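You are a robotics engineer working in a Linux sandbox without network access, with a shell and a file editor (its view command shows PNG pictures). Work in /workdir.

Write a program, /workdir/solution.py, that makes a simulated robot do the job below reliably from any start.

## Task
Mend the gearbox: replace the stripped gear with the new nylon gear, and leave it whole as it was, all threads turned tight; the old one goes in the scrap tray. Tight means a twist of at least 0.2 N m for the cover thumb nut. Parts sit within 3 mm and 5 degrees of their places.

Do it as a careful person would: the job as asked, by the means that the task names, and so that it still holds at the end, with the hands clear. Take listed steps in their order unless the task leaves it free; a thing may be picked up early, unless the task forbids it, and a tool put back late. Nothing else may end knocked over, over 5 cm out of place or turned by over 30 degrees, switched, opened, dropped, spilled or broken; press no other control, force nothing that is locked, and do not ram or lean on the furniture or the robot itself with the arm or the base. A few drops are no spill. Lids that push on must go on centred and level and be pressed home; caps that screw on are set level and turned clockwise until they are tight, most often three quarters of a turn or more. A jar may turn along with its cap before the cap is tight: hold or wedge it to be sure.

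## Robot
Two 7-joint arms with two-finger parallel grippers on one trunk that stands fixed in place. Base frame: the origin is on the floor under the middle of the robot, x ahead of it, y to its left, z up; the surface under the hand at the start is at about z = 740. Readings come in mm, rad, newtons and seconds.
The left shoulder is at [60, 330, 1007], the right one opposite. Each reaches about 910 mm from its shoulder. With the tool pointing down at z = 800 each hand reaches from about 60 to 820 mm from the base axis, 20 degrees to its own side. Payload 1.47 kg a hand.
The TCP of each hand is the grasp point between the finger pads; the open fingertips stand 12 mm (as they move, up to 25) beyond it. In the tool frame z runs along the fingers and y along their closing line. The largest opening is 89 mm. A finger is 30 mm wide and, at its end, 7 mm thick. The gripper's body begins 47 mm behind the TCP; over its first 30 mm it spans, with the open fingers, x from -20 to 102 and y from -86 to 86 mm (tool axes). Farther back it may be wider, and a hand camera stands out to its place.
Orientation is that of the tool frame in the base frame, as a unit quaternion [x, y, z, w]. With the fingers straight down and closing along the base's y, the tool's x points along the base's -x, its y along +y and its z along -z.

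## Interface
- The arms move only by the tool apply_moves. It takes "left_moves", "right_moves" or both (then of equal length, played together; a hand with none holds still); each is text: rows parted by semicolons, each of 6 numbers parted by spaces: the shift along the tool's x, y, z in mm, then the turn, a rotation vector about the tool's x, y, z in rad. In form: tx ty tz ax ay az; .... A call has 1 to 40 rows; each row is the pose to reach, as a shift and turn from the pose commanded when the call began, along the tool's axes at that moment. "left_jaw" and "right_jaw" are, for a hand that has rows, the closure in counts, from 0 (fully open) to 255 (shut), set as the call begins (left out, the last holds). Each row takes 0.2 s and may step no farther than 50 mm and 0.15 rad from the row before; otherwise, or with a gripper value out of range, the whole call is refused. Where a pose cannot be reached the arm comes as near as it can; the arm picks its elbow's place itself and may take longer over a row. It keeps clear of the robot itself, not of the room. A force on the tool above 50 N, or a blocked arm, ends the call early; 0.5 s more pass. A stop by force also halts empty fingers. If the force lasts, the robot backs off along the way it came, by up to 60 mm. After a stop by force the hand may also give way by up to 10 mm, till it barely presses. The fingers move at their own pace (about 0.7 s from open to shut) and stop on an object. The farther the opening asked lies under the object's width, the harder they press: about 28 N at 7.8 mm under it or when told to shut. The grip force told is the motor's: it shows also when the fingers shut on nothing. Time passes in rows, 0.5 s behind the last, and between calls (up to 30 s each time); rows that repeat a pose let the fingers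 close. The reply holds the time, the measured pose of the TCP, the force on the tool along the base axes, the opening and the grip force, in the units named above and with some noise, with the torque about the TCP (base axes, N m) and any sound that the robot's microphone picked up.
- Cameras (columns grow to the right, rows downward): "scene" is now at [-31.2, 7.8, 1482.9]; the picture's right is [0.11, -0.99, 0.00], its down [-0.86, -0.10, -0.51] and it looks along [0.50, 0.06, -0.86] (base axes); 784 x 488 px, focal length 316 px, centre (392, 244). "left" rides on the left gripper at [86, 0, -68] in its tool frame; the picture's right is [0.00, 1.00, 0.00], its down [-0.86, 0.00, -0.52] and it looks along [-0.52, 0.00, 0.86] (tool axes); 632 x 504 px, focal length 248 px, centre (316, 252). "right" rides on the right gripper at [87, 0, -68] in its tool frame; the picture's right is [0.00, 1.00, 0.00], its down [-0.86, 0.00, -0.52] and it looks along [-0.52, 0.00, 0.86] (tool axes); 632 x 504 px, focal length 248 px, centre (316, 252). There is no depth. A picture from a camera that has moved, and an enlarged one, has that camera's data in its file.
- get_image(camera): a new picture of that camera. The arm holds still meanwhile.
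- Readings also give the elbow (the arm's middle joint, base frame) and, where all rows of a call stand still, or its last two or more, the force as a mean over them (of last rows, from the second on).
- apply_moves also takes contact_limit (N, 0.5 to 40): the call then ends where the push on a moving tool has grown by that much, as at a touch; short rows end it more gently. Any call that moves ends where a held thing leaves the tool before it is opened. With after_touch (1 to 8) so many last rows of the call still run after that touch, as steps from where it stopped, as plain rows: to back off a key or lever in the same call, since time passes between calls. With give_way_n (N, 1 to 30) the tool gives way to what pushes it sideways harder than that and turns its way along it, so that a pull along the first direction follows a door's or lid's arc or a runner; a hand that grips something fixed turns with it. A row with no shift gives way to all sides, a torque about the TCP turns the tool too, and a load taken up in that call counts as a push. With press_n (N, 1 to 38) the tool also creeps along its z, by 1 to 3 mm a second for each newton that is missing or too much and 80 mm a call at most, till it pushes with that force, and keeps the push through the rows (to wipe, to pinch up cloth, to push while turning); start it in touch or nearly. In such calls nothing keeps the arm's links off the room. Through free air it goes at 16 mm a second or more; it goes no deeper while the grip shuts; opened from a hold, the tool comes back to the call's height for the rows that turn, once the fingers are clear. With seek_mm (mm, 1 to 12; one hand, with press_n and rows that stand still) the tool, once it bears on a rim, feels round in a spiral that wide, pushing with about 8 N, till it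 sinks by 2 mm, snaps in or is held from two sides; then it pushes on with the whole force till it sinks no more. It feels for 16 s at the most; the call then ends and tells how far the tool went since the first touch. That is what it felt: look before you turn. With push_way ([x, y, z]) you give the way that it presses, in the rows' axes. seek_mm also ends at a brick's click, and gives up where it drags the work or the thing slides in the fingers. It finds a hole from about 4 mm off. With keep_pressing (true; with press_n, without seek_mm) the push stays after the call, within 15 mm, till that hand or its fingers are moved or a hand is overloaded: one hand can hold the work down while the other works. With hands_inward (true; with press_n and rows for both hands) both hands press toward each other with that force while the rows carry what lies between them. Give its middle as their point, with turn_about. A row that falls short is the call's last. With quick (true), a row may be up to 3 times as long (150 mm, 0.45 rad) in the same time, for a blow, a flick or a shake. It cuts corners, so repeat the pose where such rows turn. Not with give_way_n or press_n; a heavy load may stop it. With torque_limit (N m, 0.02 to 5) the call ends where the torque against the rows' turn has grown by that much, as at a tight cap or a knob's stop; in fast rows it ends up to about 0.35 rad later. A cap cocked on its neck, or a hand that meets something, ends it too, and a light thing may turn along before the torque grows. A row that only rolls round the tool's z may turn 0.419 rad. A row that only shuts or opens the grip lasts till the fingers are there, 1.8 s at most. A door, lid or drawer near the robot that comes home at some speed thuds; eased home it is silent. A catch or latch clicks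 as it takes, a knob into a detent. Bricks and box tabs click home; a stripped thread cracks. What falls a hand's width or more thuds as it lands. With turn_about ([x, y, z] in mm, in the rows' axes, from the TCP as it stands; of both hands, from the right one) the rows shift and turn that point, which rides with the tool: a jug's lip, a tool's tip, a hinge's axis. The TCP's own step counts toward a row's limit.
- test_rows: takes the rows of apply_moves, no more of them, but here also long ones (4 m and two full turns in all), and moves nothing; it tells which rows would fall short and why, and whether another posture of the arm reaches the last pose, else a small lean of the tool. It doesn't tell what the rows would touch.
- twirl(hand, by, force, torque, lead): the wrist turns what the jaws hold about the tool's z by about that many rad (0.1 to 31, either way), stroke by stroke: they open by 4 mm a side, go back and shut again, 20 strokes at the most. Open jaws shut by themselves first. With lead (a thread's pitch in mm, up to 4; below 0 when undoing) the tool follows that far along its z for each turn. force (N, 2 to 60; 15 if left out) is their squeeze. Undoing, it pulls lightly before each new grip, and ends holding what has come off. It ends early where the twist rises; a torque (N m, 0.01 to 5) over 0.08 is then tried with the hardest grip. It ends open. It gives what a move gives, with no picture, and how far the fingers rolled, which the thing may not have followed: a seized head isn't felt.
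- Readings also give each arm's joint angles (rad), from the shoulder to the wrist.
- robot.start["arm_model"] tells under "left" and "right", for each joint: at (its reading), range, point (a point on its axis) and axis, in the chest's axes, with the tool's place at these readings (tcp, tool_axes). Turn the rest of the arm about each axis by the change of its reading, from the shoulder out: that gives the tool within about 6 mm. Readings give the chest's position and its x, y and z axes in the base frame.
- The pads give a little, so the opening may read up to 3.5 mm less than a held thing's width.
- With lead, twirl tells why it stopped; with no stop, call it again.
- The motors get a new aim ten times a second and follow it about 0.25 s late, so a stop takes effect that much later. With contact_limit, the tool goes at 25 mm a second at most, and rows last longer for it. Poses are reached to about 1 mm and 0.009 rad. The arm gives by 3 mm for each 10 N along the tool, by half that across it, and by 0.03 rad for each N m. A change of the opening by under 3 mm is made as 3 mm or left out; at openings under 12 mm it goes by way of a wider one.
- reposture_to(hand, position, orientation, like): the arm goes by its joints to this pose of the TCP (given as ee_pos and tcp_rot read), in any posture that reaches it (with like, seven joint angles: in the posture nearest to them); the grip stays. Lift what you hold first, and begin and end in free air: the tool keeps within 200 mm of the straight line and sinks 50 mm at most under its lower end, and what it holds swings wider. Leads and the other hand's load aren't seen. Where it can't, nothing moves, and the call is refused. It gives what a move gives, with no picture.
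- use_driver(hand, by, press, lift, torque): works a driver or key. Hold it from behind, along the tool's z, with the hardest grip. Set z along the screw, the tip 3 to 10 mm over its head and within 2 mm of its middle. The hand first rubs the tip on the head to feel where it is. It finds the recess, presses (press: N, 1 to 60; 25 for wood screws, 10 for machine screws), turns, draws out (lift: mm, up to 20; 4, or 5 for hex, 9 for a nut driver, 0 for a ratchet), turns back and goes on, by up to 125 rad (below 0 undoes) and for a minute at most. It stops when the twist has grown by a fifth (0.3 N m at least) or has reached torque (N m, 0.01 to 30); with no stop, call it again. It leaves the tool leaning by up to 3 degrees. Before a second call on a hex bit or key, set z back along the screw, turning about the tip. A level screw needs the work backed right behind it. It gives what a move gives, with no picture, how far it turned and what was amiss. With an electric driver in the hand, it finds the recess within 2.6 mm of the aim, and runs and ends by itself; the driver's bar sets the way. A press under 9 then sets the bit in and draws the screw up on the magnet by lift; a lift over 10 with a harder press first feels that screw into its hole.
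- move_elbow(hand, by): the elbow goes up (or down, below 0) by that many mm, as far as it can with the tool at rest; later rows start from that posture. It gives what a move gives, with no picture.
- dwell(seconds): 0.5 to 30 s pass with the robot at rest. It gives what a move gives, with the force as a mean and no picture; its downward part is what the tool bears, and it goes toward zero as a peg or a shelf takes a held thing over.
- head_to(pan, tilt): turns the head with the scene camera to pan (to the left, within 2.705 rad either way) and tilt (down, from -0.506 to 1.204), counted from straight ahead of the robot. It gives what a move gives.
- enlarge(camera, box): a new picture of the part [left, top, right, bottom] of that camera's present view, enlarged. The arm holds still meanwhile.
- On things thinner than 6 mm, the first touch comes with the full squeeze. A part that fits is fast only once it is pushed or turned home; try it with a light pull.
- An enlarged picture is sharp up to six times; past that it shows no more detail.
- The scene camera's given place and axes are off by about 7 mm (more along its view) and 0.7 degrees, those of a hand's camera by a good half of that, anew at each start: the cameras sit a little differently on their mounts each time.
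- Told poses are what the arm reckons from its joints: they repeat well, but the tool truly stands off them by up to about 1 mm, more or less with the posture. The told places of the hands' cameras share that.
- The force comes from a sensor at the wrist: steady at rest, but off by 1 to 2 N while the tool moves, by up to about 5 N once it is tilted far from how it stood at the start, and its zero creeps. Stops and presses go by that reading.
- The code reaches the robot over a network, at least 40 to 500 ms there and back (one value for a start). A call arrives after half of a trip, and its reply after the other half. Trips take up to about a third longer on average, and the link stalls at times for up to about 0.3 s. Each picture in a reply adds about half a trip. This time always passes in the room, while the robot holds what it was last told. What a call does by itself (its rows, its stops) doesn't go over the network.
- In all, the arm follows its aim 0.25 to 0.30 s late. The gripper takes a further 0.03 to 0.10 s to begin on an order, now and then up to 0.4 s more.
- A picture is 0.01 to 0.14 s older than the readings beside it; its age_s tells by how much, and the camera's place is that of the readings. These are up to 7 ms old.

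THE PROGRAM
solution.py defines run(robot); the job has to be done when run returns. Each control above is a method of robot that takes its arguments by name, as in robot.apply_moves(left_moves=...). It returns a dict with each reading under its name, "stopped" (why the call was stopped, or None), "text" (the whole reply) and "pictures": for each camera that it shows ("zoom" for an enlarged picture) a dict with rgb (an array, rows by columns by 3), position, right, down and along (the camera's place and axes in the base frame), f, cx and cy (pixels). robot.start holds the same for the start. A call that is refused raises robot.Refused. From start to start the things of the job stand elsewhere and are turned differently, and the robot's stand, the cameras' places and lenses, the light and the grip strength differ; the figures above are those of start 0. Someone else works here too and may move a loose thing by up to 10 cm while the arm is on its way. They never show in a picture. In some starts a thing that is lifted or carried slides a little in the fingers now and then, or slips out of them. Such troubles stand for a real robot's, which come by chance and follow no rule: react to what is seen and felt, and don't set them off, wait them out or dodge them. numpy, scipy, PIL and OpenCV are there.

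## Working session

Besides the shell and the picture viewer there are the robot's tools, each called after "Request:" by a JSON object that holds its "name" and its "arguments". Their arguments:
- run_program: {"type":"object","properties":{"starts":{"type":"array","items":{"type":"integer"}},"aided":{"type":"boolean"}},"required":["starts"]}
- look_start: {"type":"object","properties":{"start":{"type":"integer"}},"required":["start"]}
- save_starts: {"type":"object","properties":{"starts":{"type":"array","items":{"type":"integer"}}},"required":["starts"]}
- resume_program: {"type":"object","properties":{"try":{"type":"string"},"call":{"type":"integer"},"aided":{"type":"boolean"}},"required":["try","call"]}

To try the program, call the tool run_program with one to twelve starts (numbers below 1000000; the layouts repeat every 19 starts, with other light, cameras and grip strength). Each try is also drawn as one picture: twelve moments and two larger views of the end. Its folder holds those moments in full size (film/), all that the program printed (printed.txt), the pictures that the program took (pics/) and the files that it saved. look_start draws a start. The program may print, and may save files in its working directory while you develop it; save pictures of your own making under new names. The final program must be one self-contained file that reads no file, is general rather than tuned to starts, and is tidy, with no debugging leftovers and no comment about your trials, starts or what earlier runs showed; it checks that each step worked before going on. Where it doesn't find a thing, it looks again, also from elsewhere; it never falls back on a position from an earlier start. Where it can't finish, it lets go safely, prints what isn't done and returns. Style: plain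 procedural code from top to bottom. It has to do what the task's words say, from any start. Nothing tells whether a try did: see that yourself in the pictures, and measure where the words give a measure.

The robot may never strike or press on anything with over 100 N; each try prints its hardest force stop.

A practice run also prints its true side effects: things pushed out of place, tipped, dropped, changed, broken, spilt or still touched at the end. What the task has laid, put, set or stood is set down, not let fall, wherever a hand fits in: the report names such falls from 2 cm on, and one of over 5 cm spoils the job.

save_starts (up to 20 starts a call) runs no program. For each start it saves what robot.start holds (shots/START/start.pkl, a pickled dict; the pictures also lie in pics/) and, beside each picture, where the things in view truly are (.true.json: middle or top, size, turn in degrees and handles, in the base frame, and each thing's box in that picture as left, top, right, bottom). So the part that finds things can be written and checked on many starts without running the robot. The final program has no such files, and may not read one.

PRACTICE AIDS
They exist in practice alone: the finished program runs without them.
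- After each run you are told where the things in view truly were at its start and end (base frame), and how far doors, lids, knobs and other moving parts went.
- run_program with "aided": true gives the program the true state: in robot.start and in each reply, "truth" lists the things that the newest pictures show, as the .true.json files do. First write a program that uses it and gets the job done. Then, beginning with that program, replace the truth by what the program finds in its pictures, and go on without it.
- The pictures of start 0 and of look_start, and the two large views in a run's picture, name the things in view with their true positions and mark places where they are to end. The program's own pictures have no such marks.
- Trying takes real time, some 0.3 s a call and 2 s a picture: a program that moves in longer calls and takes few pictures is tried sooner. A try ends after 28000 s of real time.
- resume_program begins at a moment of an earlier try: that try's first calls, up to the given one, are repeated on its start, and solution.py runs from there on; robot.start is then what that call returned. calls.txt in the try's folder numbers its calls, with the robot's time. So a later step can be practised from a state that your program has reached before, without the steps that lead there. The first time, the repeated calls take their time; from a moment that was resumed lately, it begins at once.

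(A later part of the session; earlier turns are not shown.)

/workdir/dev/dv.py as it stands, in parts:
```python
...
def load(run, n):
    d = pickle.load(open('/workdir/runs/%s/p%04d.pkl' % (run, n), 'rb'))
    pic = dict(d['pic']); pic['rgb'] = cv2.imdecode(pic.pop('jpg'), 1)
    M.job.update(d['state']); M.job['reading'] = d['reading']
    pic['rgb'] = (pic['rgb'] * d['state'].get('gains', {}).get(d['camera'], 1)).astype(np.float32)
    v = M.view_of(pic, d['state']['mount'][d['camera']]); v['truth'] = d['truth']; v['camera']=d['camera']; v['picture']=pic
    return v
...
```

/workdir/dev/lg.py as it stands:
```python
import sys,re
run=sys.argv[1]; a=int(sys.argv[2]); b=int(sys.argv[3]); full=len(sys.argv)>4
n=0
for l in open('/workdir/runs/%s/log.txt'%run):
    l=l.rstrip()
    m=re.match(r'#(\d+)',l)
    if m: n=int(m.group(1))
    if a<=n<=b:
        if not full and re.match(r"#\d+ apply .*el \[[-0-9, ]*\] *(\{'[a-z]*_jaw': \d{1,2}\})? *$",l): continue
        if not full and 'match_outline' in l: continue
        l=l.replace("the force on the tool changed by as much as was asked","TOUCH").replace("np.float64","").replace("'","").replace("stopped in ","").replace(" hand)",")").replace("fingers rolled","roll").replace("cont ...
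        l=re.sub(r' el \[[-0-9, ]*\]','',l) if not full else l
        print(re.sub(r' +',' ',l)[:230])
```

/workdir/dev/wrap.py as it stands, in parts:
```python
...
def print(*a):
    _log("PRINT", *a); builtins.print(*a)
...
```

```bash
cd /workdir; python3 dev/lg.py 020_start30 140 200
```

```text
#140 enlarge right
#142 move_ r t573 [294.7, -215.7, 864.7] h-23 F [0.3, -0.4, 0.5] w 64.7 g 0.1 {by: 150}
#144 move_ r t575 [298.0, -207.0, 865.5] h-0 F [0.5, -0.4, 0.5] w 64.7 g 0.0 {by: 150}
#145 dwell r t577 [298.0, -207.0, 865.4] h-0 F [0.5, -0.5, 0.4] w 64.7 g 0.1 {seconds: 0.5}
#146 enlarge right
 best_pose new gear -> (([ 286.8 -210.2 747.2] yaw -0.0 tilt 17.5), 0.86)
 measure right new gear -> ([ 286.8 -210.2 747.2] yaw -0.0 tilt 17.5)
#147 move_ r t578 [298.0, -207.0, 865.4] h-0 F [0.4, -0.5, 0.5] w 64.7 g 0.1 {by: 150}
#148 apply r t580 [273.5, -210.2, 851.2] h-0 F [0.4, -0.3, 0.5] w 37.8 g 0.0 {right_jaw: 146}
#149 move_ r t581 [273.6, -210.2, 851.2] h-0 F [0.4, -0.3, 0.5] w 37.8 g 0.1 {by: 150}
#150 test every row is in reach
 loose_grip right new gear -> {}
 GRIP [ 273.6 -210.1 789.1] yaw -0 lean -0.31 24.0
== grasp new gear
#151 move_ r t582 [273.6, -210.2, 851.2] h-0 F [0.5, -0.3, 0.4] w 37.8 g 0.0 {by: 150}
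#152 apply r t583 [253.7, -209.4, 851.3] h-0 F [0.7, -0.3, 0.4] w 37.8 g 0.0 {right_jaw: 146}
#153 move_ r t584 [253.8, -209.9, 851.4] h-0 F [0.2, -0.2, 0.2] w 37.8 g 0.1 {by: 150}
#154 apply r t588 [274.3, -210.3, 788.8] h-0 F [0.3, -0.3, 0.5] w 37.8 g 0.1 {cl: 5}
#155 apply r t590 [274.0, -210.2, 788.9] h-0 F [0.0, 0.5, 0.9] w 24.2 g 27.4 {right_jaw: 255}
#156 apply r t593 [273.6, -210.4, 813.5] h-0 F [0.2, -0.4, 0.3] w 0.0 g 22.8 {cl: 7} row 9 (right): the held thing left the tool
PRINT Trying again: the new gear slipped out of the fingers
== recover
#157 apply r t594 [273.5, -210.0, 813.8] h-0 F [0.3, -0.3, 0.3] w 14.0 g 0.1 {right_jaw: 214}
== fit_part new gear
== locate_case right
#159 move_ r t598 [255.4, -210.0, 870.5] h-0 F [0.5, -0.1, 0.4] w 14.0 g 0.0 {by: 150}
#161 move_ r t601 [289.4, -189.0, 872.0] h-0 F [0.3, -0.2, 0.6] w 67.9 g 0.1 {by: 150}
#163 move_ r t603 [356.7, -145.8, 874.8] h-0 F [0.4, -0.2, 0.4] w 67.9 g 0.1 {by: 150}
#165 dwell r t606 [491.0, -59.0, 879.9] h-0 F [0.3, -0.5, 0.5] w 67.9 g 0.0 {seconds: 0.5}
#166 enlarge right
 TRUE new nylon gear [275.0, -210.0, 760.0] yaw 102.0 tilt 14 [739.0, 781.0]
== find_part new gear
#168 dwell r t610 [279.4, -224.9, 864.5] h-69 F [0.7, -0.2, 0.6] w 64.7 g 0.1 {seconds: 0.5}
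#169 enlarge right
#171 move_ r t613 [285.5, -215.3, 865.3] h-31 F [0.3, -0.3, 0.7] w 64.7 g 0.2 {by: 150}
#173 move_ r t616 [290.2, -208.0, 864.9] h-0 F [0.6, -0.3, 0.3] w 64.7 g 0.1 {by: 150}
#174 dwell r t617 [290.2, -208.0, 865.0] h-0 F [0.6, -0.3, 0.5] w 64.7 g 0.1 {seconds: 0.5}
#175 enlarge right
 best_pose new gear -> (([ 278.6 -211.1 745.8] yaw -0.0 tilt 13.7), 0.91)
 measure right new gear -> ([ 278.6 -211.1 745.8] yaw -0.0 tilt 13.7)
#176 move_ r t619 [290.2, -208.0, 865.0] h-0 F [0.5, -0.3, 0.4] w 64.7 g 0.0 {by: 150}
#177 apply r t620 [286.4, -208.2, 862.3] h-30 F [0.7, -0.1, 0.6] w 37.8 g 0.1 {right_jaw: 146}
#178 apply r t622 [282.0, -208.7, 860.3] h-68 F [0.5, -0.3, 0.4] w 37.8 g 0.0 {right_jaw: 146}
#179 apply r t624 [276.7, -210.0, 856.4] h-113 F [0.7, -0.3, 0.6] w 37.8 g 0.0 {right_jaw: 146}
#180 apply r t626 [269.7, -211.2, 852.3] h-165 F [0.7, -0.2, 0.5] w 37.8 g 0.0 {right_jaw: 146}
#181 apply r t627 [267.7, -211.2, 851.2] h179 F [0.8, -0.3, 0.8] w 37.8 g 0.1 {right_jaw: 146}
#182 test every row is in reach
 loose_grip right new gear -> {}
 GRIP [ 268.2 -211. 788.6] yaw 180 lean 0.24 24.0
== grasp new gear
#183 apply r t630 [253.7, -210.8, 851.3] h180 F [0.4, -0.1, 0.5] w 37.8 g 0.0 {right_jaw: 146}
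#184 move_ r t631 [252.7, -210.9, 851.2] h180 F [0.7, 0.0, 0.6] w 37.8 g 0.1 {by: 150}
#185 apply r t636 [268.2, -211.0, 788.7] h180 F [0.3, -0.2, 0.8] w 37.8 g 0.0 {cl: 5}
#186 apply r t637 [268.0, -211.1, 788.7] h180 F [0.0, 0.1, 1.4] w 24.2 g 27.1 {right_jaw: 255}
#187 apply r t640 [267.9, -211.0, 820.1] h180 F [0.4, -0.2, -0.3] w 24.2 g 27.7 {cl: 7}
== put_on right new gear
#189 move_ r t643 [267.7, -210.9, 869.9] h180 F [0.5, -0.4, -0.5] w 24.2 g 27.8 {by: 150}
#191 move_ r t646 [279.2, -199.9, 869.8] h-167 F [0.6, -0.2, -0.1] w 24.2 g 28.1 {by: 150}
#193 move_ r t648 [296.5, -182.3, 870.1] h-146 F [0.6, -0.1, -0.1] w 24.2 g 28.1 {by: 150}
#195 move_ r t651 [319.2, -158.8, 870.3] h-118 F [0.6, -0.1, -0.1] w 24.2 g 27.9 {by: 150}
#197 move_ r t654 [341.8, -135.2, 869.9] h-90 F [0.4, -0.3, -0.3] w 24.2 g 28.1 {by: 150}
#200 dwell r t659 [415.0, -60.0, 869.9] h-0 F [0.4, -0.4, -0.1] w 24.2 g 27.9 {seconds: 0.5}
```

```bash
cd /workdir; grep -E "^#(14[0-9]|15[0-9]|16[0-4]|17[6-9]|18[0-9]) " runs/020_start30/log.txt | cut -c1-150; cat dev/elb.py
```

```text
#140 enlarge right
#141 apply r t572 [294.8, -215.9, 864.6] h-23 F [0.4, -0.3, 0.6] w 64.7 g 0.0 el [-35, -418] {'right_jaw': 66}  
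#142 move_ r t573 [294.7, -215.7, 864.7] h-23 F [0.3, -0.4, 0.5] w 64.7 g 0.1 el [-35, -418] {'by': 150}  
#143 apply r t574 [298.1, -207.0, 865.5] h-0 F [0.5, -0.3, 0.3] w 64.7 g 0.1 el [-20, -425] {'right_jaw': 66}  
#144 move_ r t575 [298.0, -207.0, 865.5] h-0 F [0.5, -0.4, 0.5] w 64.7 g 0.0 el [-20, -426] {'by': 150}  
#145 dwell r t577 [298.0, -207.0, 865.4] h-0 F [0.5, -0.5, 0.4] w 64.7 g 0.1 el [-20, -426] {'seconds': 0.5}  
#146 enlarge right
#147 move_ r t578 [298.0, -207.0, 865.4] h-0 F [0.4, -0.5, 0.5] w 64.7 g 0.1 el [-20, -426] {'by': 150}  
#148 apply r t580 [273.5, -210.2, 851.2] h-0 F [0.4, -0.3, 0.5] w 37.8 g 0.0 el [-36, -437] {'right_jaw': 146}  
#149 move_ r t581 [273.6, -210.2, 851.2] h-0 F [0.4, -0.3, 0.5] w 37.8 g 0.1 el [-36, -437] {'by': 150}  
#150 test every row is in reach
#151 move_ r t582 [273.6, -210.2, 851.2] h-0 F [0.5, -0.3, 0.4] w 37.8 g 0.0 el [-36, -438] {'by': 150}  
#152 apply r t583 [253.7, -209.4, 851.3] h-0 F [0.7, -0.3, 0.4] w 37.8 g 0.0 el [-11, -583] {'right_jaw': 146}  
#153 move_ r t584 [253.8, -209.9, 851.4] h-0 F [0.2, -0.2, 0.2] w 37.8 g 0.1 el [-10, -582] {'by': 150}  
#154 apply r t588 [274.3, -210.3, 788.8] h-0 F [0.3, -0.3, 0.5] w 37.8 g 0.1 el [56, -546] {'contact_limit': 5}  
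#155 apply r t590 [274.0, -210.2, 788.9] h-0 F [0.0, 0.5, 0.9] w 24.2 g 27.4 el [56, -546] {'right_jaw': 255}  
#156 apply r t593 [273.6, -210.4, 813.5] h-0 F [0.2, -0.4, 0.3] w 0.0 g 22.8 el [33, -568] {'contact_limit': 7} stopped in row 9 (right hand): the hel
#157 apply r t594 [273.5, -210.0, 813.8] h-0 F [0.3, -0.3, 0.3] w 14.0 g 0.1 el [35, -568] {'right_jaw': 214}  
#158 apply r t597 [255.5, -209.8, 870.9] h-0 F [0.5, -0.3, 0.4] w 14.0 g 0.1 el [13, -600]   
#159 move_ r t598 [255.4, -210.0, 870.5] h-0 F [0.5, -0.1, 0.4] w 14.0 g 0.0 el [-61, -549] {'by': 150}  
#160 apply r t600 [289.2, -189.0, 872.0] h-0 F [0.4, -0.1, 0.5] w 67.9 g 0.0 el [-14, -506] {'right_jaw': 60}  
#161 move_ r t601 [289.4, -189.0, 872.0] h-0 F [0.3, -0.2, 0.6] w 67.9 g 0.1 el [-29, -490] {'by': 150}  
#162 apply r t602 [356.9, -145.9, 875.2] h-0 F [0.3, -0.2, 0.4] w 67.9 g 0.1 el [50, -408] {'right_jaw': 60}  
#163 move_ r t603 [356.7, -145.8, 874.8] h-0 F [0.4, -0.2, 0.4] w 67.9 g 0.1 el [26, -377] {'by': 150}  
#164 apply r t605 [491.2, -58.9, 879.5] h-0 F [0.2, -0.7, 0.6] w 67.9 g 0.2 el [152, -254] {'right_jaw': 60}  
#176 move_ r t619 [290.2, -208.0, 865.0] h-0 F [0.5, -0.3, 0.4] w 64.7 g 0.0 el [-29, -429] {'by': 150}  
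#177 apply r t620 [286.4, -208.2, 862.3] h-30 F [0.7, -0.1, 0.6] w 37.8 g 0.1 el [-40, -414] {'right_jaw': 146}  
#178 apply r t622 [282.0, -208.7, 860.3] h-68 F [0.5, -0.3, 0.4] w 37.8 g 0.0 el [-53, -395] {'right_jaw': 146}  
#179 apply r t624 [276.7, -210.0, 856.4] h-113 F [0.7, -0.3, 0.6] w 37.8 g 0.0 el [-73, -368] {'right_jaw': 146}  
#180 apply r t626 [269.7, -211.2, 852.3] h-165 F [0.7, -0.2, 0.5] w 37.8 g 0.0 el [-95, -342] {'right_jaw': 146}  
#181 apply r t627 [267.7, -211.2, 851.2] h179 F [0.8, -0.3, 0.8] w 37.8 g 0.1 el [-101, -332] {'right_jaw': 146}  
#182 test every row is in reach
#183 apply r t630 [253.7, -210.8, 851.3] h180 F [0.4, -0.1, 0.5] w 37.8 g 0.0 el [12, -589] {'right_jaw': 146}  
#184 move_ r t631 [252.7, -210.9, 851.2] h180 F [0.7, 0.0, 0.6] w 37.8 g 0.1 el [-48, -538] {'by': 150}  
#185 apply r t636 [268.2, -211.0, 788.7] h180 F [0.3, -0.2, 0.8] w 37.8 g 0.0 el [17, -466] {'contact_limit': 5}  
#186 apply r t637 [268.0, -211.1, 788.7] h180 F [0.0, 0.1, 1.4] w 24.2 g 27.1 el [17, -466] {'right_jaw': 255}  
#187 apply r t640 [267.9, -211.0, 820.1] h180 F [0.4, -0.2, -0.3] w 24.2 g 27.7 el [-13, -513] {'contact_limit': 7}  
#188 apply r t642 [267.7, -211.0, 870.2] h180 F [0.2, -0.3, -0.3] w 24.2 g 28.5 el [-26, -552]   
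#189 move_ r t643 [267.7, -210.9, 869.9] h180 F [0.5, -0.4, -0.5] w 24.2 g 27.8 el [-83, -493] {'by': 150}  
import re,sys,pickle,glob
YC={0:-60,1:-60,2:90,3:-10,4:90,5:-60,6:-10,7:40,8:-60,9:-60,10:90,11:-60,12:-60,13:-10,14:-110,15:-10,16:-10,17:-60,18:-110}
for f in sorted(glob.glob('/workdir/runs/%s_start*/log.txt'%sys.argv[1])):
    s=int(re.search(r'start(\d+)',f).group(1)); yc=YC[s%19]
    best={}
    for l in open(f):
        m=re.match(r'#(\d+) (\w+) r t\d+ \[([-0-9., ]*)\] h(-?\d+).* el \[(-?\d+), (-?\d+)\]',l)
        if m:
            k=m.group(2); p=[float(x) for x in m.group(3).split(',')]
            if k=='apply' and p[2]>990: k='park'
            d=int(m.group(6))-yc
            if d<best.get(k,(0,))[0]: best[k]=(d,'#'+m.group(1),int(p[0]),int(p[1]-yc),m.group(4))
    st=pickle.load(open('/workdir/shots/%d/start.pkl'%(s%19),'rb'))
    print(s,yc,'start',[int(x) for x in st['right_ee_pos']],int(st['right_elbow'][1]-yc),{k:v for k,v in best.items() if k in('twirl','apply')}, 'leant' in open(f).read())
```

```bash
cd /workdir; python3 dev/sm.py 019_start1 019_start2 019_start3 019_start5 | cut -c1-1500
```

```text
--- 019_start1
HELD 
#72 DROP right nut  [([0,57,807],0),([-16,-101,756],180)] mr#83:t180 0.90 G(-90 0.90 25.3) aside mr#128:t90 0.82 G(-45 -0.25 25.3) aside mr#161:t0 0.99 G(-0 0.00 25.3) HELD 
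#173 DROP right nut  [([0,57,807],0),([-13,-66,805],37)] mr#184:t36 0.76 G(-148 0.00 25.3) aside mr#214:t0 0.99 G(-0 0.00 25.3) HELD HELD 
#245 DROP left nut  [([-76,78,756],0),([-82,-91,756],0)] mr#251:t0 0.97 G(-0 0.00 25.3) HELD HELD 
#279 DROP cover  [([3,30,821],7)] mr#290:None 0.31 mr#301:None 0.12 S#312tilt 7 mr#319:t8 0.96 G(-55 0.13 40.0) aside mr#342:t0 0.94 G(-45 -0.00 40.0) HELD 
#354 DROP cover  [([-128,40,771],106)] mr#360:None 0.24 mr#369:None 0.11 S#380tilt 100 mr#387:None 0.00 mr#398:None 0.20 mr#406:None 0.13 mr#415:None 0.06 mr#431:None 0.17 mr#439:None 0.09 mr#455:None 0.14 mr#471:None 0.12 "STUCK cover the cover is not to be found" HELD 
#485 DROP stripped gear  [([-99,94,767],139)] mr#495:None 0.33 mr#518:None 0.38 ml#529:None ml#536:None mr#551:None 0.34 ml#562:None ml#576:None mr#591:None 0.30 mr#614:None 0.33 ml#634:t138 0.55 G(140 0.00 53.0) "fingers met something beside the stripped " ml#641:None ml#646:None ml#653:None ml#665:None mr#678:None 0.39 ml#692:None mr#706:None 0.30 mr#729:None 0.34 ml#749:t138 0.51 G(136 0.30 53.0) "fingers met something beside the stripped " ml#758:None ml#763:None mr#777:None 0.32 ml#788:None ml#798:None mr#811:None 0.35 ml#825:None mr#840:None 0.30 mr#861:None 0.42 ml#880:t138 0.51 G(140 0.50 53.0) "fingers met something beside the stripped " ml#889:None ml#901:t138 0.50 G(136 0.70 53.0) "fingers met something beside the stripped " ml#911:None ml#923:t138 0.53 G(141 0.90 53.0) "fingers met something beside the stripped " ml#940:t140 0.49 G(-46 0.00 53.0) "fingers met something beside the stripped " ml#955:t142 0.47 G(-44 0.30 53.0) "stripped gear slipped out of the fingers" ml#973:t140 0.53 G(156 0.30 53.0) HELD "left arm cannot reach [ 439. -111.  865.]" "STUCK stripped gear it went wrong 8 times" mr#1005:t0 1.00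 G(-6 0.00 24.0) "new gear slipped out of the fingers" mr#1020:t0 0.97 G(5 0.00 24.0) HELD 
#1033 DROP new gear  [([-18,23,815],13)] mr#1039:t13 0.91 G(-51 0.00 24.0) aside mr#1060:t0 1.00 G(-0 0.00 24.0) HELD 
#1072 DROP new gear  [([19,48,819],27)] mr#1078:t26 0.94 G(-37 0.45 24.0) HELD
--- 019_start2
HELD 
#81 DROP right nut  [([-1,58,807],0),([-105,-162,762],90)] mr#86:None mr#109:t90 0.72 G(-17 -0.25 25.3) aside "right nut slipped out of the fingers" mr#151:None mr#176:t136 0.62 G(177 -0.25 25.3) aside mr#218:t0 1.00 G(-0 0.00 25.3) HELD 
#230 DROP right nut  [([-1,58,807],0),([3,-99,756],180)] mr#241:t180 0.85 G(-90 0.90 25.3) aside "right arm cannot reach [472.  20. 851.]" mr#260:t180 0.87 G(-79 0.90 25.3) aside "right arm cannot reach [445.   2. 851.]" mr#279:t180 0.89 G(-101 0.90 25.3) aside "right arm cannot reach [445.   2. 851.]" mr#297:t180 0.88 G(-90 0.70 25.3) aside "right arm cannot reach [472.  20. 851.]" mr#316:t180 0.89 "right arm cannot reach [468.  -9. 851.]" mr#332:t180 0.87 G(-79 0.70 25.3) aside "right arm cannot reach [445.   2. 851.]" mr#351:t180 0.88 G(-68 0.90 25.3) aside "right arm cannot reach [472.  20. 851.]" mr#371:t180 0.88 G(-101 0.70 25.3) aside "right arm cannot reach [445.   2. 851.]" "STUCK right nut it went wrong 8 times" HELD 
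#402 DROP left nut  [([-17,129,756],0),([3,-99,756],180)] ml#408:t0 0.96 G(1 0.00 25.3) HELD HELD 
#436 DROP cover  [([-138,-30,757],162)] ml#442:None 0.21 ml#455:None 0.28 S#465tilt 41 ml#473:None 0.00 ml#486:None 0.31 ml#500:None 0.27 mr#517:None 0.23 ml#529:None 0.16 ml#542:None 0.26 ml#550:None 0.11 mr#566:None 0.21 "STUCK cover the cover is not to be found" HELD 
#584 DROP stripped gear  [([-11,16,816],17)] ml#594:t18 0.60 G(129 0.32 24.0) HELD 
#607 DROP stripped gear  [([231,-161,758],141)] ml#617:None 0.31 ml#630:None 0.35 mr#638:None ml#653:None 0.38 ml#675:None 0.26 ml#687:None 0.36 "STUCK stripped gear the stripped gear is n" mr#700:t0 1.00 G(-0 0.00 24.0) HELD "new gear slipped out of the fingers" mr#711:None mr#719:t0 1.00 G(-68 0.00 24.0) HELD 
#731 DROP new gear  [([-32,-69,27],90)] mr#734:None "STUCK new gear the new gear is not to be f"
--- 019_start3
HELD 
#75 DROP right nut  [([-2,58,807],0),([8,-90,756],180)] mr#88:t180 0.76 G(-90 0.90 25.3) aside "fingers met something beside the right nut" mr#121:t180 0.83 G(-79 0.90 25.3) aside "right arm cannot reach [440. -98. 851.]" mr#140:t180 0.85 "right arm cannot reach [ 475. -101.  851.]" mr#156:t180 0.78 "right arm cannot reach [ 474. -106.  851.]" mr#172:t180 0.84 G(-90 0.00 25.3) aside mr#201:t180 0.93 G(-0 -0.50 25.3) aside mr#241:t0 0.99 G(-0 0.00 25.3) HELD 
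#253 DROP right nut  [([-2,58,807],0),([-59,-73,756],180)] mr#263:t180 0.93 G(11 -0.50 25.3) aside mr#296:t0 0.99 G(-0 0.00 25.3) HELD "right arm cannot reach [542. -11. 880.]" "right arm cannot reach [542. -11. 880.]" "right arm cannot reach [542. -11. 880.]" "right arm cannot reach [542. -11. 880.]" "right arm cannot reach [542. -11. 880.]" "right arm cannot reach [542. -11. 880.]" "right arm cannot reach [542. -11. 880.]" "right arm cannot reach [542. -11. 880.]" "STUCK left nut it went wrong 8 times"
--- 019_start5
HELD 
#69 DROP right nut  [([0,57,807],0),([-11,-70,805],41)] mr#81:t39 0.93 G(-135 0.00 25.3) aside mr#112:t0 0.97 G(-0 0.00 25.3) HELD 
#124 DROP right nut  [([0,57,807],0),([-12,-95,756],180)] mr#136:t180 0.84 G(-101 0.90 25.3) aside mr#186:t88 0.78 G(-77 -0.25 25.3) aside mr#217:t0 0.98 G(-14 0.00 25.3) HELD HELD 
#248 DROP left nut  [([-41,78,756],180),([-1,-240,756],0)] mr#258:t0 0.87 G(-23 0.00 25.3) HELD HELD 
#287 DROP cover  [([-28,-6,812],17)] mr#298:t13 0.52 G(6 -0.22 40.0) HELD 
#312 DROP cover  [([-14,4,816],17)] mr#324:None 0.37 mr#334:None 0.18 S#345tilt 17 mr#352:t17 0.96 G(-162 0.30 40.0) aside "cover meets something on its way down" "cover meets something on its way down" "cover meets something on its way down" "cover meets something on its way down" "cover meets something on its way down" "cover meets something on its way down" "cover meets something on its way down" "cover meets something on its way down" "STUCK cover it went wrong 8 times"
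```

View /workdir/runs/020_start30/film.png

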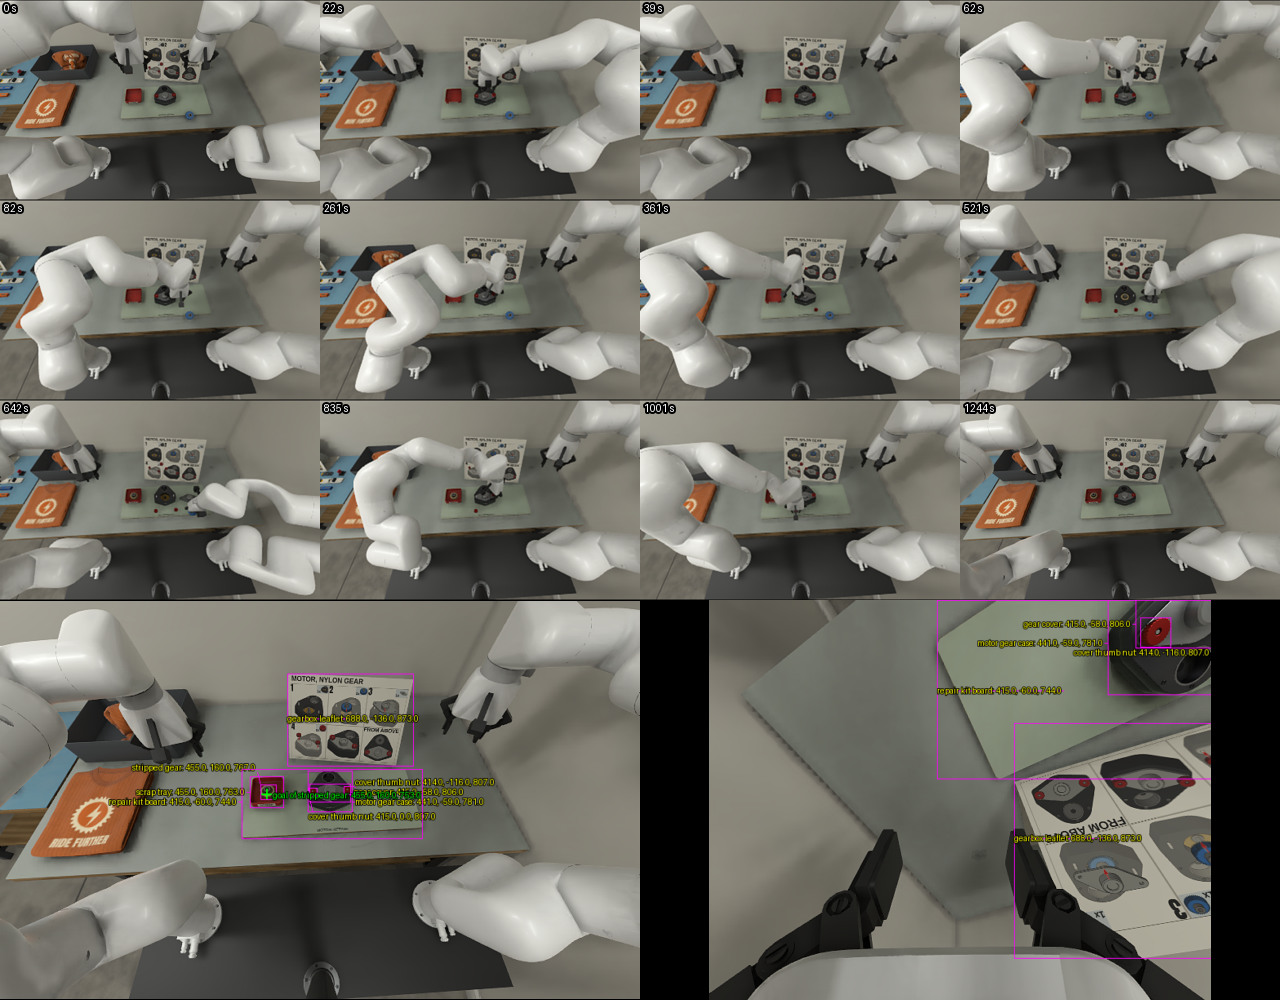

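```bash
cd /workdir; grep -l leant runs/*/log.txt; for f in $(grep -l leant runs/*/log.txt); do echo $f; grep -m2 leant $f | cut -c1-330; done
```

```text
runs/016_start10/log.txt
runs/016_start11/log.txt
runs/016_start3/log.txt
runs/016_start7/log.txt
runs/016_start10/log.txt
#1 apply r t2 [363.7, -284.2, 1041.4] h-13 F [-0.1, 0.0, 0.0] w 88.8 g 0.0 el [-41, -421]  stopped in row 6 (right hand): the arm was blocked ['the right forearm leant on something, up to 36 N', 'stops so far: 1']
#2 apply l t3 [339.8, 330.1, 1039.2] h17 F [0.2, -0.5, 0.1] w 88.8 g 0.0 el [-59, 474]   ['the right forearm leant on something, up to 14 N', 'stops so far: 1']
runs/016_start11/log.txt
#188 apply r t878 [342.3, -432.4, 1037.2] h-38 F [0.6, 0.8, -0.7] w 68.5 g 0.0 el [-1, -602]  stopped in row 11 (right hand): the arm was blocked (forearm on something outside) ['the right forearm leant on something, up to 16 N', 'stops so far: 1']
#189 apply l t880 [488.0, -61.5, 941.5] h-0 F [0.9, -0.2, -0.5] w 68.1 g 0.1 el [198, 244] {'left_jaw': 60}  ['the right forearm leant on something, up to 8 N', 'stops so far: 1']
runs/016_start3/log.txt
#50 apply r t263 [346.4, -354.8, 1017.6] h-25 F [0.0, 0.0, 0.1] w 38.4 g 0.0 el [-35, -539]  stopped in row 9 (right hand): the arm was blocked ['the right forearm leant on something, up to 16 N', 'stops so far: 1']
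#51 apply r t265 [344.1, -362.3, 1021.6] h-26 F [0.0, -0.3, -0.2] w 38.4 g 0.1 el [-43, -527]  stopped in row 2 (right hand): the arm was blocked ['the right forearm leant on something, up to 40 N', 'hardest press of base, trunk or arm so far: 39 N', 'stops so far: 2']
runs/016_start7/log.txt
#1 apply r t2 [388.5, -239.8, 1056.6] h-7 F [-0.1, -0.1, 0.0] w 88.9 g 0.1 el [37, -480]  stopped in row 4 (right hand): the arm was blocked ['the right forearm leant on something, up to 114 N', 'hardest press of base, trunk or arm so far: 111 N', 'stops so far: 1']
#4 apply r t8 [382.1, -251.0, 1054.6] h-8 F [0.1, 0.0, -0.1] w 88.9 g 0.1 el [23, -478]  stopped in row 2 (right hand): the arm was blocked (forearm on something outside) ['the right forearm leant on something, up to 38 N', 'hardest press of base, trunk or arm so far: 111 N', 'stops so far: 2']
```

```bash
cd /workdir; cat > dev/elb2.py <<'E'
import re,glob,numpy as np
rows=[]
for f in sorted(glob.glob('/workdir/runs/0[12][0-9]_start*/log.txt')):
    if int(f.split('/')[3][:3])<18: continue
    for l in open(f):
        m=re.match(r'#(\d+) (\w+) ([rl]) t\d+ \[([-0-9., ]*)\] h(-?\d+).* el \[(-?\d+), (-?\d+)\]',l)
        if m and m.group(2) in('apply','twirl'):
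            p=[float(x) for x in m.group(4).split(',')]; s=1 if m.group(3)=='l' else -1
            d=np.hypot(p[0]-60,p[1]-s*330)
            if d<330 and p[2]<1000: rows.append((m.group(3),d,p,int(m.group(5)),int(m.group(6)),int(m.group(7)),f.split('/')[3],m.group(1)))
for h in 'rl':
  for lo in range(220,330,10):
    r=[x for x in rows if x[0]==h and lo<=x[1]<lo+10]
    if r:
        w=max(r,key=lambda x:abs(x[5])); print(h,lo,len(r),'median',np.median([x[5] for x in r]),'worst',w[2:])
E
python3 dev/elb2.py; python3 - <<'E'
import pickle
st=pickle.load(open('/workdir/shots/0/start.pkl','rb'))
import pprint; pprint.pprint(st['arm_model']['right'],width=160)
print([k for k in st])
E
```

```text
r 220 3 median -589.0 worst ([255.5, -209.8, 870.9], 0, 13, -600, '020_start30', '158')
r 230 5 median -466.0 worst ([267.7, -211.0, 870.2], 180, -26, -552, '020_start30', '188')
r 240 11 median -420.0 worst ([273.6, -210.4, 813.5], 0, 33, -568, '020_start30', '156')
r 250 4 median -425.0 worst ([279.3, -199.4, 870.3], -166, -60, -492, '020_start30', '190')
r 260 4 median -436.5 worst ([289.2, -189.0, 872.0], 0, -14, -506, '020_start30', '160')
r 270 1 median -465.0 worst ([296.9, -182.5, 870.6], -146, -34, -465, '020_start30', '192')
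r 290 1 median -235.0 worst ([327.3, -200.1, 975.7], -40, 60, -235, '019_start2', '634')
r 300 6 median -370.0 worst ([348.7, -224.5, 870.3], 0, 4, -385, '020_start22', '155')
r 310 5 median -414.0 worst ([366.7, -259.3, 989.3], -4, -10, -459, '018_start11', '160')
r 320 11 median -324.0 worst ([362.8, -221.2, 864.9], 0, 21, -373, '020_start22', '147')
l 320 1 median 82.0 worst ([287.3, 100.0, 852.1], 141, -103, 82, '019_start1', '926')
{'at': [1.46014, -0.47386, -0.86464, 2.07397, -0.36111, 1.39906, -2.42374],
 'axis': [[0.0, 0.0, 1.0],
          [-0.9939, 0.1104, 0.0],
          [-0.0504, -0.4536, 0.8898],
          [-0.5702, 0.7445, 0.3472],
          [0.7426, 0.6479, -0.1697],
          [-0.6575, 0.7534, -0.001],
          [0.0015, 0.0, -1.0]],
 'point': [[60.0, -330.0, 0.0],
           [60.0, -330.0, 0.0],
           [45.2, -462.9, 260.7],
           [88.3, -437.2, 276.3],
           [369.9, -227.8, 289.6],
           [369.9, -227.8, 289.6],
           [427.3, -177.8, 192.7]],
 'range': [[-3.05433, 3.05433], [-2.02458, 2.05949], [-3.05433, 3.05433], [-0.05236, 3.15905], [-3.05433, 3.05433], [-1.65806, 3.10669], [-3.05433, 3.05433]],
 'slides': [False, False, False, False, False, False, False],
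 'tcp': [427.5, -177.8, 42.9],
 'tool_axes': [[-1.0, 0.0004, -0.0015], [0.0004, 1.0, 0.0], [0.0015, 0.0, -1.0]]}
['stopped', 'text', 'time', 'left_ee_pos', 'left_tcp_rot', 'left_ft_force', 'left_ft_torque', 'left_width', 'left_grasp_force', 'left_joint angles', 'left_elbow', 'right_ee_pos', 'right_tcp_rot', 'right_ft_force', 'right_ft_torque', 'right_width', 'right_grasp_force', 'right_joint angles', 'right_elbow', 'chest position', 'chest axes', 'head pan, tilt', 'pictures', 'arm_model']
```

```bash
cd /workdir; cat > dev/jt.py <<'E'
import sys,glob,pickle,numpy as np
run,lo,hi,hand=sys.argv[1],int(sys.argv[2]),int(sys.argv[3]),sys.argv[4]
for f in sorted(glob.glob('/workdir/runs/%s/p*.pkl'%run)):
    n=int(f[-8:-4])
    if lo<=n<=hi:
        r=pickle.load(open(f,'rb'))['reading']
        print(n,np.round(r[hand+'_ee_pos']).astype(int),np.round(r[hand+'_joint angles'],2),np.round(r[hand+'_elbow']).astype(int))
E
python3 dev/jt.py 019_start3 60 330 right; python3 dev/lg.py 019_start3 285 325
```

```text
67 [465 -70 854] [-0.61  0.56  1.28  2.12 -0.66  0.95 -2.96] [ 226 -385 1248]
75 [468 -89 853] [ 0.24  0.18  0.3   2.18 -0.08  0.79 -2.55] [ 155 -291 1286]
79 [ 474 -103  865] [ 0.3   0.14  0.2   2.18 -0.04  0.82 -1.42] [ 145 -292 1290]
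83 [ 490 -108  865] [ 0.19  0.18  0.3   2.13 -0.07  0.83 -2.62] [ 158 -296 1286]
88 [ 460 -106  865] [ 0.38  0.1   0.13  2.24 -0.02  0.8   0.18] [ 133 -293 1293]
98 [498 -96 851] [ 0.64  0.24 -0.15  2.1   0.05  0.8   2.02] [ 161 -265 1279]
114 [ 480 -116  864] [ 0.72  0.64 -0.4   1.5  -2.87 -1.06  1.46] [ 234 -204 1213]
117 [ 490 -106  865] [ 0.78  0.72 -0.51  1.4  -2.78 -1.12  0.21] [ 240 -189 1198]
121 [ 461 -106  866] [ 1.21  0.88 -1.18  1.62 -2.29 -1.24  2.65] [ 191 -124 1177]
133 [ 480 -116  865] [ 1.13  0.92 -1.18  1.56 -2.26 -1.27  1.02] [ 208 -128 1167]
136 [ 490 -107  865] [ 1.    0.84 -0.94  1.45 -2.44 -1.21 -0.02] [ 224 -150 1178]
140 [ 461 -106  865] [ 1.29  1.13 -1.47  1.67 -2.   -1.43  2.47] [ 184  -87 1126]
149 [ 480 -115  865] [ 1.12  0.92 -1.15  1.55 -2.28 -1.26  1.04] [ 209 -130 1169]
152 [ 490 -106  865] [ 0.98  0.82 -0.88  1.44 -2.49 -1.19  0.01] [ 226 -156 1182]
156 [ 461 -106  865] [ 1.28  1.1  -1.43  1.66 -2.04 -1.41  2.49] [ 185  -91 1133]
165 [ 480 -115  865] [ 1.13  0.91 -1.15  1.55 -2.28 -1.25  1.04] [ 208 -131 1171]
168 [ 490 -106  865] [ 0.98  0.82 -0.87  1.44 -2.49 -1.18  0.01] [ 226 -156 1183]
172 [ 460 -106  865] [ 1.29  1.1  -1.44  1.67 -2.04 -1.4   2.49] [ 184  -91 1134]
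177 [345 -84 851] [ 1.73  1.1  -1.59  2.1  -2.   -1.35  2.82] [  71  -65 1142]
194 [383 -97 865] [ 1.5   0.71 -1.25  1.93 -2.37 -1.1   1.12] [ 124 -130 1218]
197 [404 -82 865] [ 1.26  0.62 -0.92  1.77 -2.58 -1.04  0.13] [ 159 -156 1227]
201 [375 -88 865] [ 1.61  1.01 -1.52  1.98 -2.08 -1.32  2.52] [ 102  -79 1161]
208 [ 378 -116  851] [ 1.52  0.74 -1.32  2.02 -2.3  -1.08  1.37] [ 120 -124 1213]
212 [ 369 -107  850] [ 1.61  0.91 -1.46  2.05 -2.14 -1.2   2.06] [ 103  -94 1183]
216 [360 -84 850] [ 1.67  1.08 -1.56  2.05 -2.   -1.34  2.82] [  86  -67 1143]
220 [355 -62 851] [ 1.68  0.96 -1.44  1.98 -2.12 -1.24  2.19] [  86  -83 1171]
238 [384 -53 865] [ 1.57  1.   -1.43  1.83 -2.1  -1.32  1.05] [ 112  -80 1160]
241 [380 -53 865] [ 1.51  0.79 -1.22  1.81 -2.32 -1.16  0.01] [ 123 -113 1201]
248 [366 -52 853] [ 1.56  0.78 -1.23  1.87 -2.31 -1.12  0.01] [ 112 -112 1203]
253 [446 -72 854] [ 1.26  0.9  -1.14  1.61 -2.28 -1.21 -0.06] [ 179 -113 1173]
256 [452 -86 892] [ 1.31  1.02 -1.41  1.6  -2.12 -1.42  1.  ] [ 175  -97 1152]
259 [425 -66 892] [ 1.35  0.83 -1.21  1.64 -2.33 -1.26 -0.02] [ 158 -118 1192]
263 [378 -86 893] [ 1.61  1.05 -1.6   1.93 -2.07 -1.42  2.51] [ 102  -75 1154]
271 [ 380 -114  851] [ 1.56  0.88 -1.43  2.03 -2.17 -1.18  1.66] [ 115 -100 1188]
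275 [347 -66 852] [ 1.72  1.05 -1.54  2.04 -2.03 -1.32  2.5 ] [  73  -69 1150]
293 [384 -67 865] [ 1.57  1.01 -1.46  1.87 -2.09 -1.33  1.  ] [ 112  -79 1158]
296 [377 -62 865] [ 1.54  0.8  -1.27  1.86 -2.3  -1.16 -0.03] [ 117 -112 1201]
303 [362 -61 854] [ 1.6   0.78 -1.28  1.92 -2.3  -1.11 -0.02] [ 104 -112 1205]
306 [411 -69 853] [ 1.4   0.85 -1.21  1.76 -2.27 -1.18 -0.07] [ 148 -109 1185]
#286 apply r t677 [357.3, -62.1, 776.1] h-157 F [0.2, 0.1, 0.4] w 25.2 g 23.8 {cl: 3} row 18 (right): TOUCH
#287 apply r t678 [357.3, -62.1, 776.1] h-157 F [0.5, 0.0, -0.2] w 39.6 g 0.0 {right_jaw: 142}
== find_part right nut
#292 dwell r t689 [384.1, -67.0, 864.8] h-69 F [0.6, 0.0, -0.3] w 65.5 g 0.1 {seconds: 0.5}
#293 enlarge right
 TRUE cover thumb nut [360.0, -60.0, 756.0] yaw -142.0 tilt 0 [749.0, 763.0]
#295 dwell r t693 [376.9, -62.1, 865.2] h-0 F [0.4, -0.1, -0.3] w 65.5 g 0.2 {seconds: 0.5}
#296 enlarge right
 best_pose right nut -> (([361.5 -60.4 749.5] yaw -0.0 tilt 0.0), 0.99)
 measure right right nut -> ([361.5 -60.4 749.5] yaw -0.0 tilt 0.0)
#297 apply r t695 [361.5, -60.7, 851.2] h0 F [0.4, -0.3, 0.0] w 39.6 g 0.0 {right_jaw: 142}
 loose_grip right right nut -> {}
 GRIP [361.5 -60.4 777. ] yaw -0 lean 0.00 25.3
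== grasp right nut
#298 apply r t696 [361.5, -60.7, 851.2] h0 F [0.5, -0.3, 0.0] w 39.6 g 0.0 {right_jaw: 142}
#299 apply r t700 [362.1, -60.6, 776.9] h-0 F [0.1, 0.2, -0.3] w 39.6 g 0.1 {cl: 5}
#300 apply r t702 [361.9, -60.6, 777.0] h-0 F [0.1, 0.2, 0.1] w 25.6 g 24.4 {right_jaw: 255}
#301 apply r t705 [361.7, -60.7, 808.6] h-0 F [0.6, 0.1, -0.2] w 25.6 g 24.2 {cl: 7}
#303 get_image right
 TRUE cover thumb nut [360.0, -60.0, 833.0] yaw -142.0 tilt 0 [826.0, 840.0]
HELD right nut [([-2, 58, 807], 0), ([-106, -49, 833], 0)]
== recover
#305 dwell r t710 [410.8, -68.8, 853.2] h-0 F [0.5, 0.0, -0.5] w 25.6 g 24.2 {seconds: 0.5}
#306 enlarge right
 TRUE cover thumb nut [409.0, -68.0, 832.0] yaw -142.0 tilt 0 [825.0, 839.0]
 bare_spot right right nut -> ([377.8 -68.6 749. ], -0.00)
#309 apply r t717 [378.4, -68.5, 776.8] h0 F [-0.2, -0.4, 0.5] w 25.6 g 24.1 {cl: 3} row 17 (right): TOUCH
#310 apply r t718 [378.5, -68.5, 776.8] h0 F [0.5, -0.2, -0.2] w 39.1 g 0.0 {right_jaw: 141}
== locate_case right
PRINT Trying again: the right arm cannot reach [542. -11. 880.]
== recover
== locate_case right
PRINT Trying again: the right arm cannot reach [542. -11. 880.]
== recover
== locate_case right
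```

```bash
cd /workdir; python3 dev/jt.py 019_start2 225 300 right; grep -E "^#(24[1-9]|25[0-2]) |GRIP" runs/019_start2/log.txt | sed -n 4,20p | cut -c1-220; python3 dev/lg.py 019_start5 352 385
```

```text
225 [ 402 -118  854] [ 0.97  0.45 -0.55  1.86 -2.85 -0.91  0.29] [ 177 -207 1251]
230 [464  15 853] [ 0.93  0.93 -0.51  1.07 -2.72 -1.24  0.46] [ 237 -135 1146]
233 [469   1 865] [ 1.01  0.95 -0.74  1.12 -2.54 -1.29  1.53] [ 227 -128 1147]
236 [483 -11 865] [ 0.88  0.91 -0.51  1.08 -2.72 -1.25  0.4 ] [ 245 -147 1152]
241 [454 -14 865] [ 1.22  1.   -1.11  1.34 -2.25 -1.32  2.9 ] [ 193 -103 1147]
253 [473 -23 865] [ 1.17  1.05 -1.16  1.28 -2.19 -1.37  1.27] [ 208 -105 1133]
256 [483  -9 865] [ 1.04  1.02 -0.92  1.1  -2.37 -1.35  0.23] [ 230 -121 1133]
260 [453 -14 865] [ 1.3   1.18 -1.38  1.37 -2.   -1.48  2.78] [ 184  -80 1111]
272 [473 -23 865] [ 1.17  1.06 -1.16  1.27 -2.18 -1.39  1.27] [ 209 -104 1132]
275 [482  -9 865] [ 1.04  1.02 -0.93  1.1  -2.36 -1.35  0.22] [ 231 -121 1133]
279 [453 -15 865] [ 1.3   1.19 -1.41  1.38 -1.97 -1.49  2.77] [ 183  -78 1107]
290 [473 -23 865] [ 1.17  1.07 -1.17  1.26 -2.18 -1.39  1.27] [ 208 -103 1130]
293 [483  -9 865] [ 1.05  1.02 -0.94  1.12 -2.36 -1.34  0.22] [ 229 -120 1134]
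297 [454 -13 865] [ 1.3   1.2  -1.41  1.36 -1.97 -1.5   2.78] [ 184  -78 1106]
#241 enlarge right
#242 apply r t502 [467.4, -17.9, 850.8] h-90 F [0.1, 0.0, 0.2] w 39.1 g 0.1 el [218, -124] {'right_jaw': 142}  
#243 test every row is in reach
    GRIP [467.8 -18.5 777.4] yaw -90 lean 0.90 25.3
#244 apply r t507 [469.6, -3.0, 850.5] h-165 F [-0.1, -0.2, -0.1] w 39.1 g 0.1 el [213, -102]   
#245 apply r t508 [469.4, -1.2, 850.0] h-176 F [0.2, -0.1, -0.1] w 39.1 g 0.0 el [204, -73]   
#246 apply r t509 [469.4, -1.1, 850.5] h-176 F [0.1, -0.1, 0.1] w 39.1 g 0.0 el [204, -73]   
#247 apply r t509 [468.5, -2.2, 850.8] h-177 F [0.1, -0.1, -0.1] w 39.1 g 0.0 el [203, -73]   
#248 apply r t510 [468.8, -3.0, 850.7] h-177 F [0.1, -0.1, 0.2] w 39.1 g 0.0 el [200, -73]   
#249 apply r t511 [468.7, -2.9, 850.5] h-178 F [0.1, 0.0, 0.2] w 39.1 g 0.1 el [200, -73]   
#250 apply r t514 [472.5, -19.1, 862.0] h-90 F [0.0, 0.0, 0.3] w 66.0 g 0.1 el [208, -100] {'right_jaw': 66}  
#251 apply r t516 [473.0, -23.1, 864.6] h-69 F [0.0, 0.1, 0.1] w 66.0 g 0.0 el [208, -105] {'right_jaw': 66}  
#252 dwell r t517 [472.9, -23.1, 864.6] h-69 F [0.0, 0.0, 0.1] w 66.0 g 0.1 el [208, -104] {'seconds': 0.5}  
    GRIP [469.4 -18.4 777.5] yaw -79 lean 0.90 25.3
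    GRIP [465.8 -18.4 777.3] yaw -101 lean 0.90 25.3
    GRIP [467.7 -13.7 778.7] yaw -90 lean 0.70 25.3
    GRIP [468.8 -13.7 779. ] yaw -79 lean 0.70 25.3
#352 enlarge right
 best_pose cover -> (([553. -54.3 805.4] yaw 175.5 tilt 17.1), 0.96)
 measure right cover -> ([553. -54.3 805.4] yaw 175.5 tilt 17.1)
#353 apply r t980 [556.0, -56.9, 883.5] h-67 F [-0.3, 0.5, 0.7] w 53.9 g 0.1 {right_jaw: 100}
#354 apply r t983 [547.2, -56.8, 861.3] h-133 F [0.2, 0.8, 1.2] w 53.9 g 0.1 {right_jaw: 100}
#355 apply r t985 [543.7, -57.2, 850.4] h-162 F [-0.1, 0.6, 1.0] w 53.9 g 0.0 {right_jaw: 100}
#356 test every row is in reach
 loose_grip right cover -> {}
 GRIP [543.7 -57.2 836.9] yaw -162 lean 0.30 40.0
== move_aside cover
#360 dwell r t994 [539.1, -83.7, 851.1] h23 F [-0.5, 0.9, 0.8] w 53.9 g 0.1 {seconds: 0.5}
#361 enlarge right
 TRUE gear cover [539.0, -56.0, 812.0] yaw -92.0 tilt 16 [789.0, 836.0]
 bare_spot right cover -> ([ 488.3 -105.1 749. ], -0.00)
== grasp cover
#362 apply r t997 [539.1, -76.1, 850.8] h-32 F [0.0, 0.8, 0.8] w 53.9 g 0.0 {right_jaw: 100}
#363 apply r t1000 [538.9, -67.9, 851.5] h-94 F [-0.2, 0.7, 0.8] w 53.9 g 0.1 {right_jaw: 100}
#364 apply r t1002 [539.6, -59.4, 851.5] h-156 F [0.0, 1.0, 0.8] w 53.9 g 0.0 {right_jaw: 100}
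#365 apply r t1004 [539.1, -59.2, 851.0] h-162 F [-0.1, 0.5, 1.1] w 53.9 g 0.0 {right_jaw: 100}
#366 apply r t1005 [543.4, -57.4, 836.7] h-162 F [0.0, 0.6, 0.7] w 53.9 g 0.1 {cl: 5}
#367 apply r t1007 [543.6, -57.1, 838.1] h-162 F [-0.4, 0.6, 3.5] w 40.5 g 27.7 {right_jaw: 255}
#368 apply r t1009 [544.2, -57.2, 859.7] h-162 F [-0.2, 0.6, 0.1] w 40.0 g 27.0 {cl: 7}
#373 apply r t1021 [487.7, -104.8, 804.8] h23 F [0.4, 0.8, 1.7] w 39.6 g 26.8 {cl: 3} row 9 (right): TOUCH
#374 apply r t1022 [487.7, -104.8, 804.8] h23 F [0.4, 0.6, 1.5] w 39.6 g 27.0 {cl: 3} row 2 (right): TOUCH
#375 apply r t1024 [487.6, -104.9, 804.8] h23 F [-0.2, 0.4, 1.2] w 39.6 g 27.2 {cl: 3} row 2 (right): TOUCH
PRINT Trying again: the cover meets something on its way down
== recover
#376 apply r t1027 [487.8, -104.9, 836.8] h23 F [-0.3, 0.6, 0.1] w 39.6 g 26.6 {cl: 7}
#379 dwell r t1031 [539.3, -83.9, 860.0] h23 F [-0.3, 0.3, 0.4] w 39.6 g 26.6 {seconds: 0.5}
#380 enlarge right
 TRUE gear cover [552.0, -79.0, 837.0] yaw 97.0 tilt 46 [787.0, 888.0]
 bare_spot right cover -> ([ 488.3 -105.1 749. ], -0.00)
#383 apply r t1037 [487.8, -105.2, 804.8] h23 F [-0.4, 0.5, 1.2] w 39.6 g 26.6 {cl: 3} row 9 (right): TOUCH
#384 apply r t1038 [487.7, -105.2, 804.8] h23 F [-0.1, 0.7, 1.1] w 39.6 g 26.3 {cl: 3} row 2 (right): TOUCH
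#385 apply r t1040 [487.7, -105.3, 804.7] h23 F [-0.1, 0.6, 1.3] w 39.6 g 26.5 {cl: 3} row 3 (right): TOUCH
PRINT Trying again: the cover meets something on its way down
== recover
```

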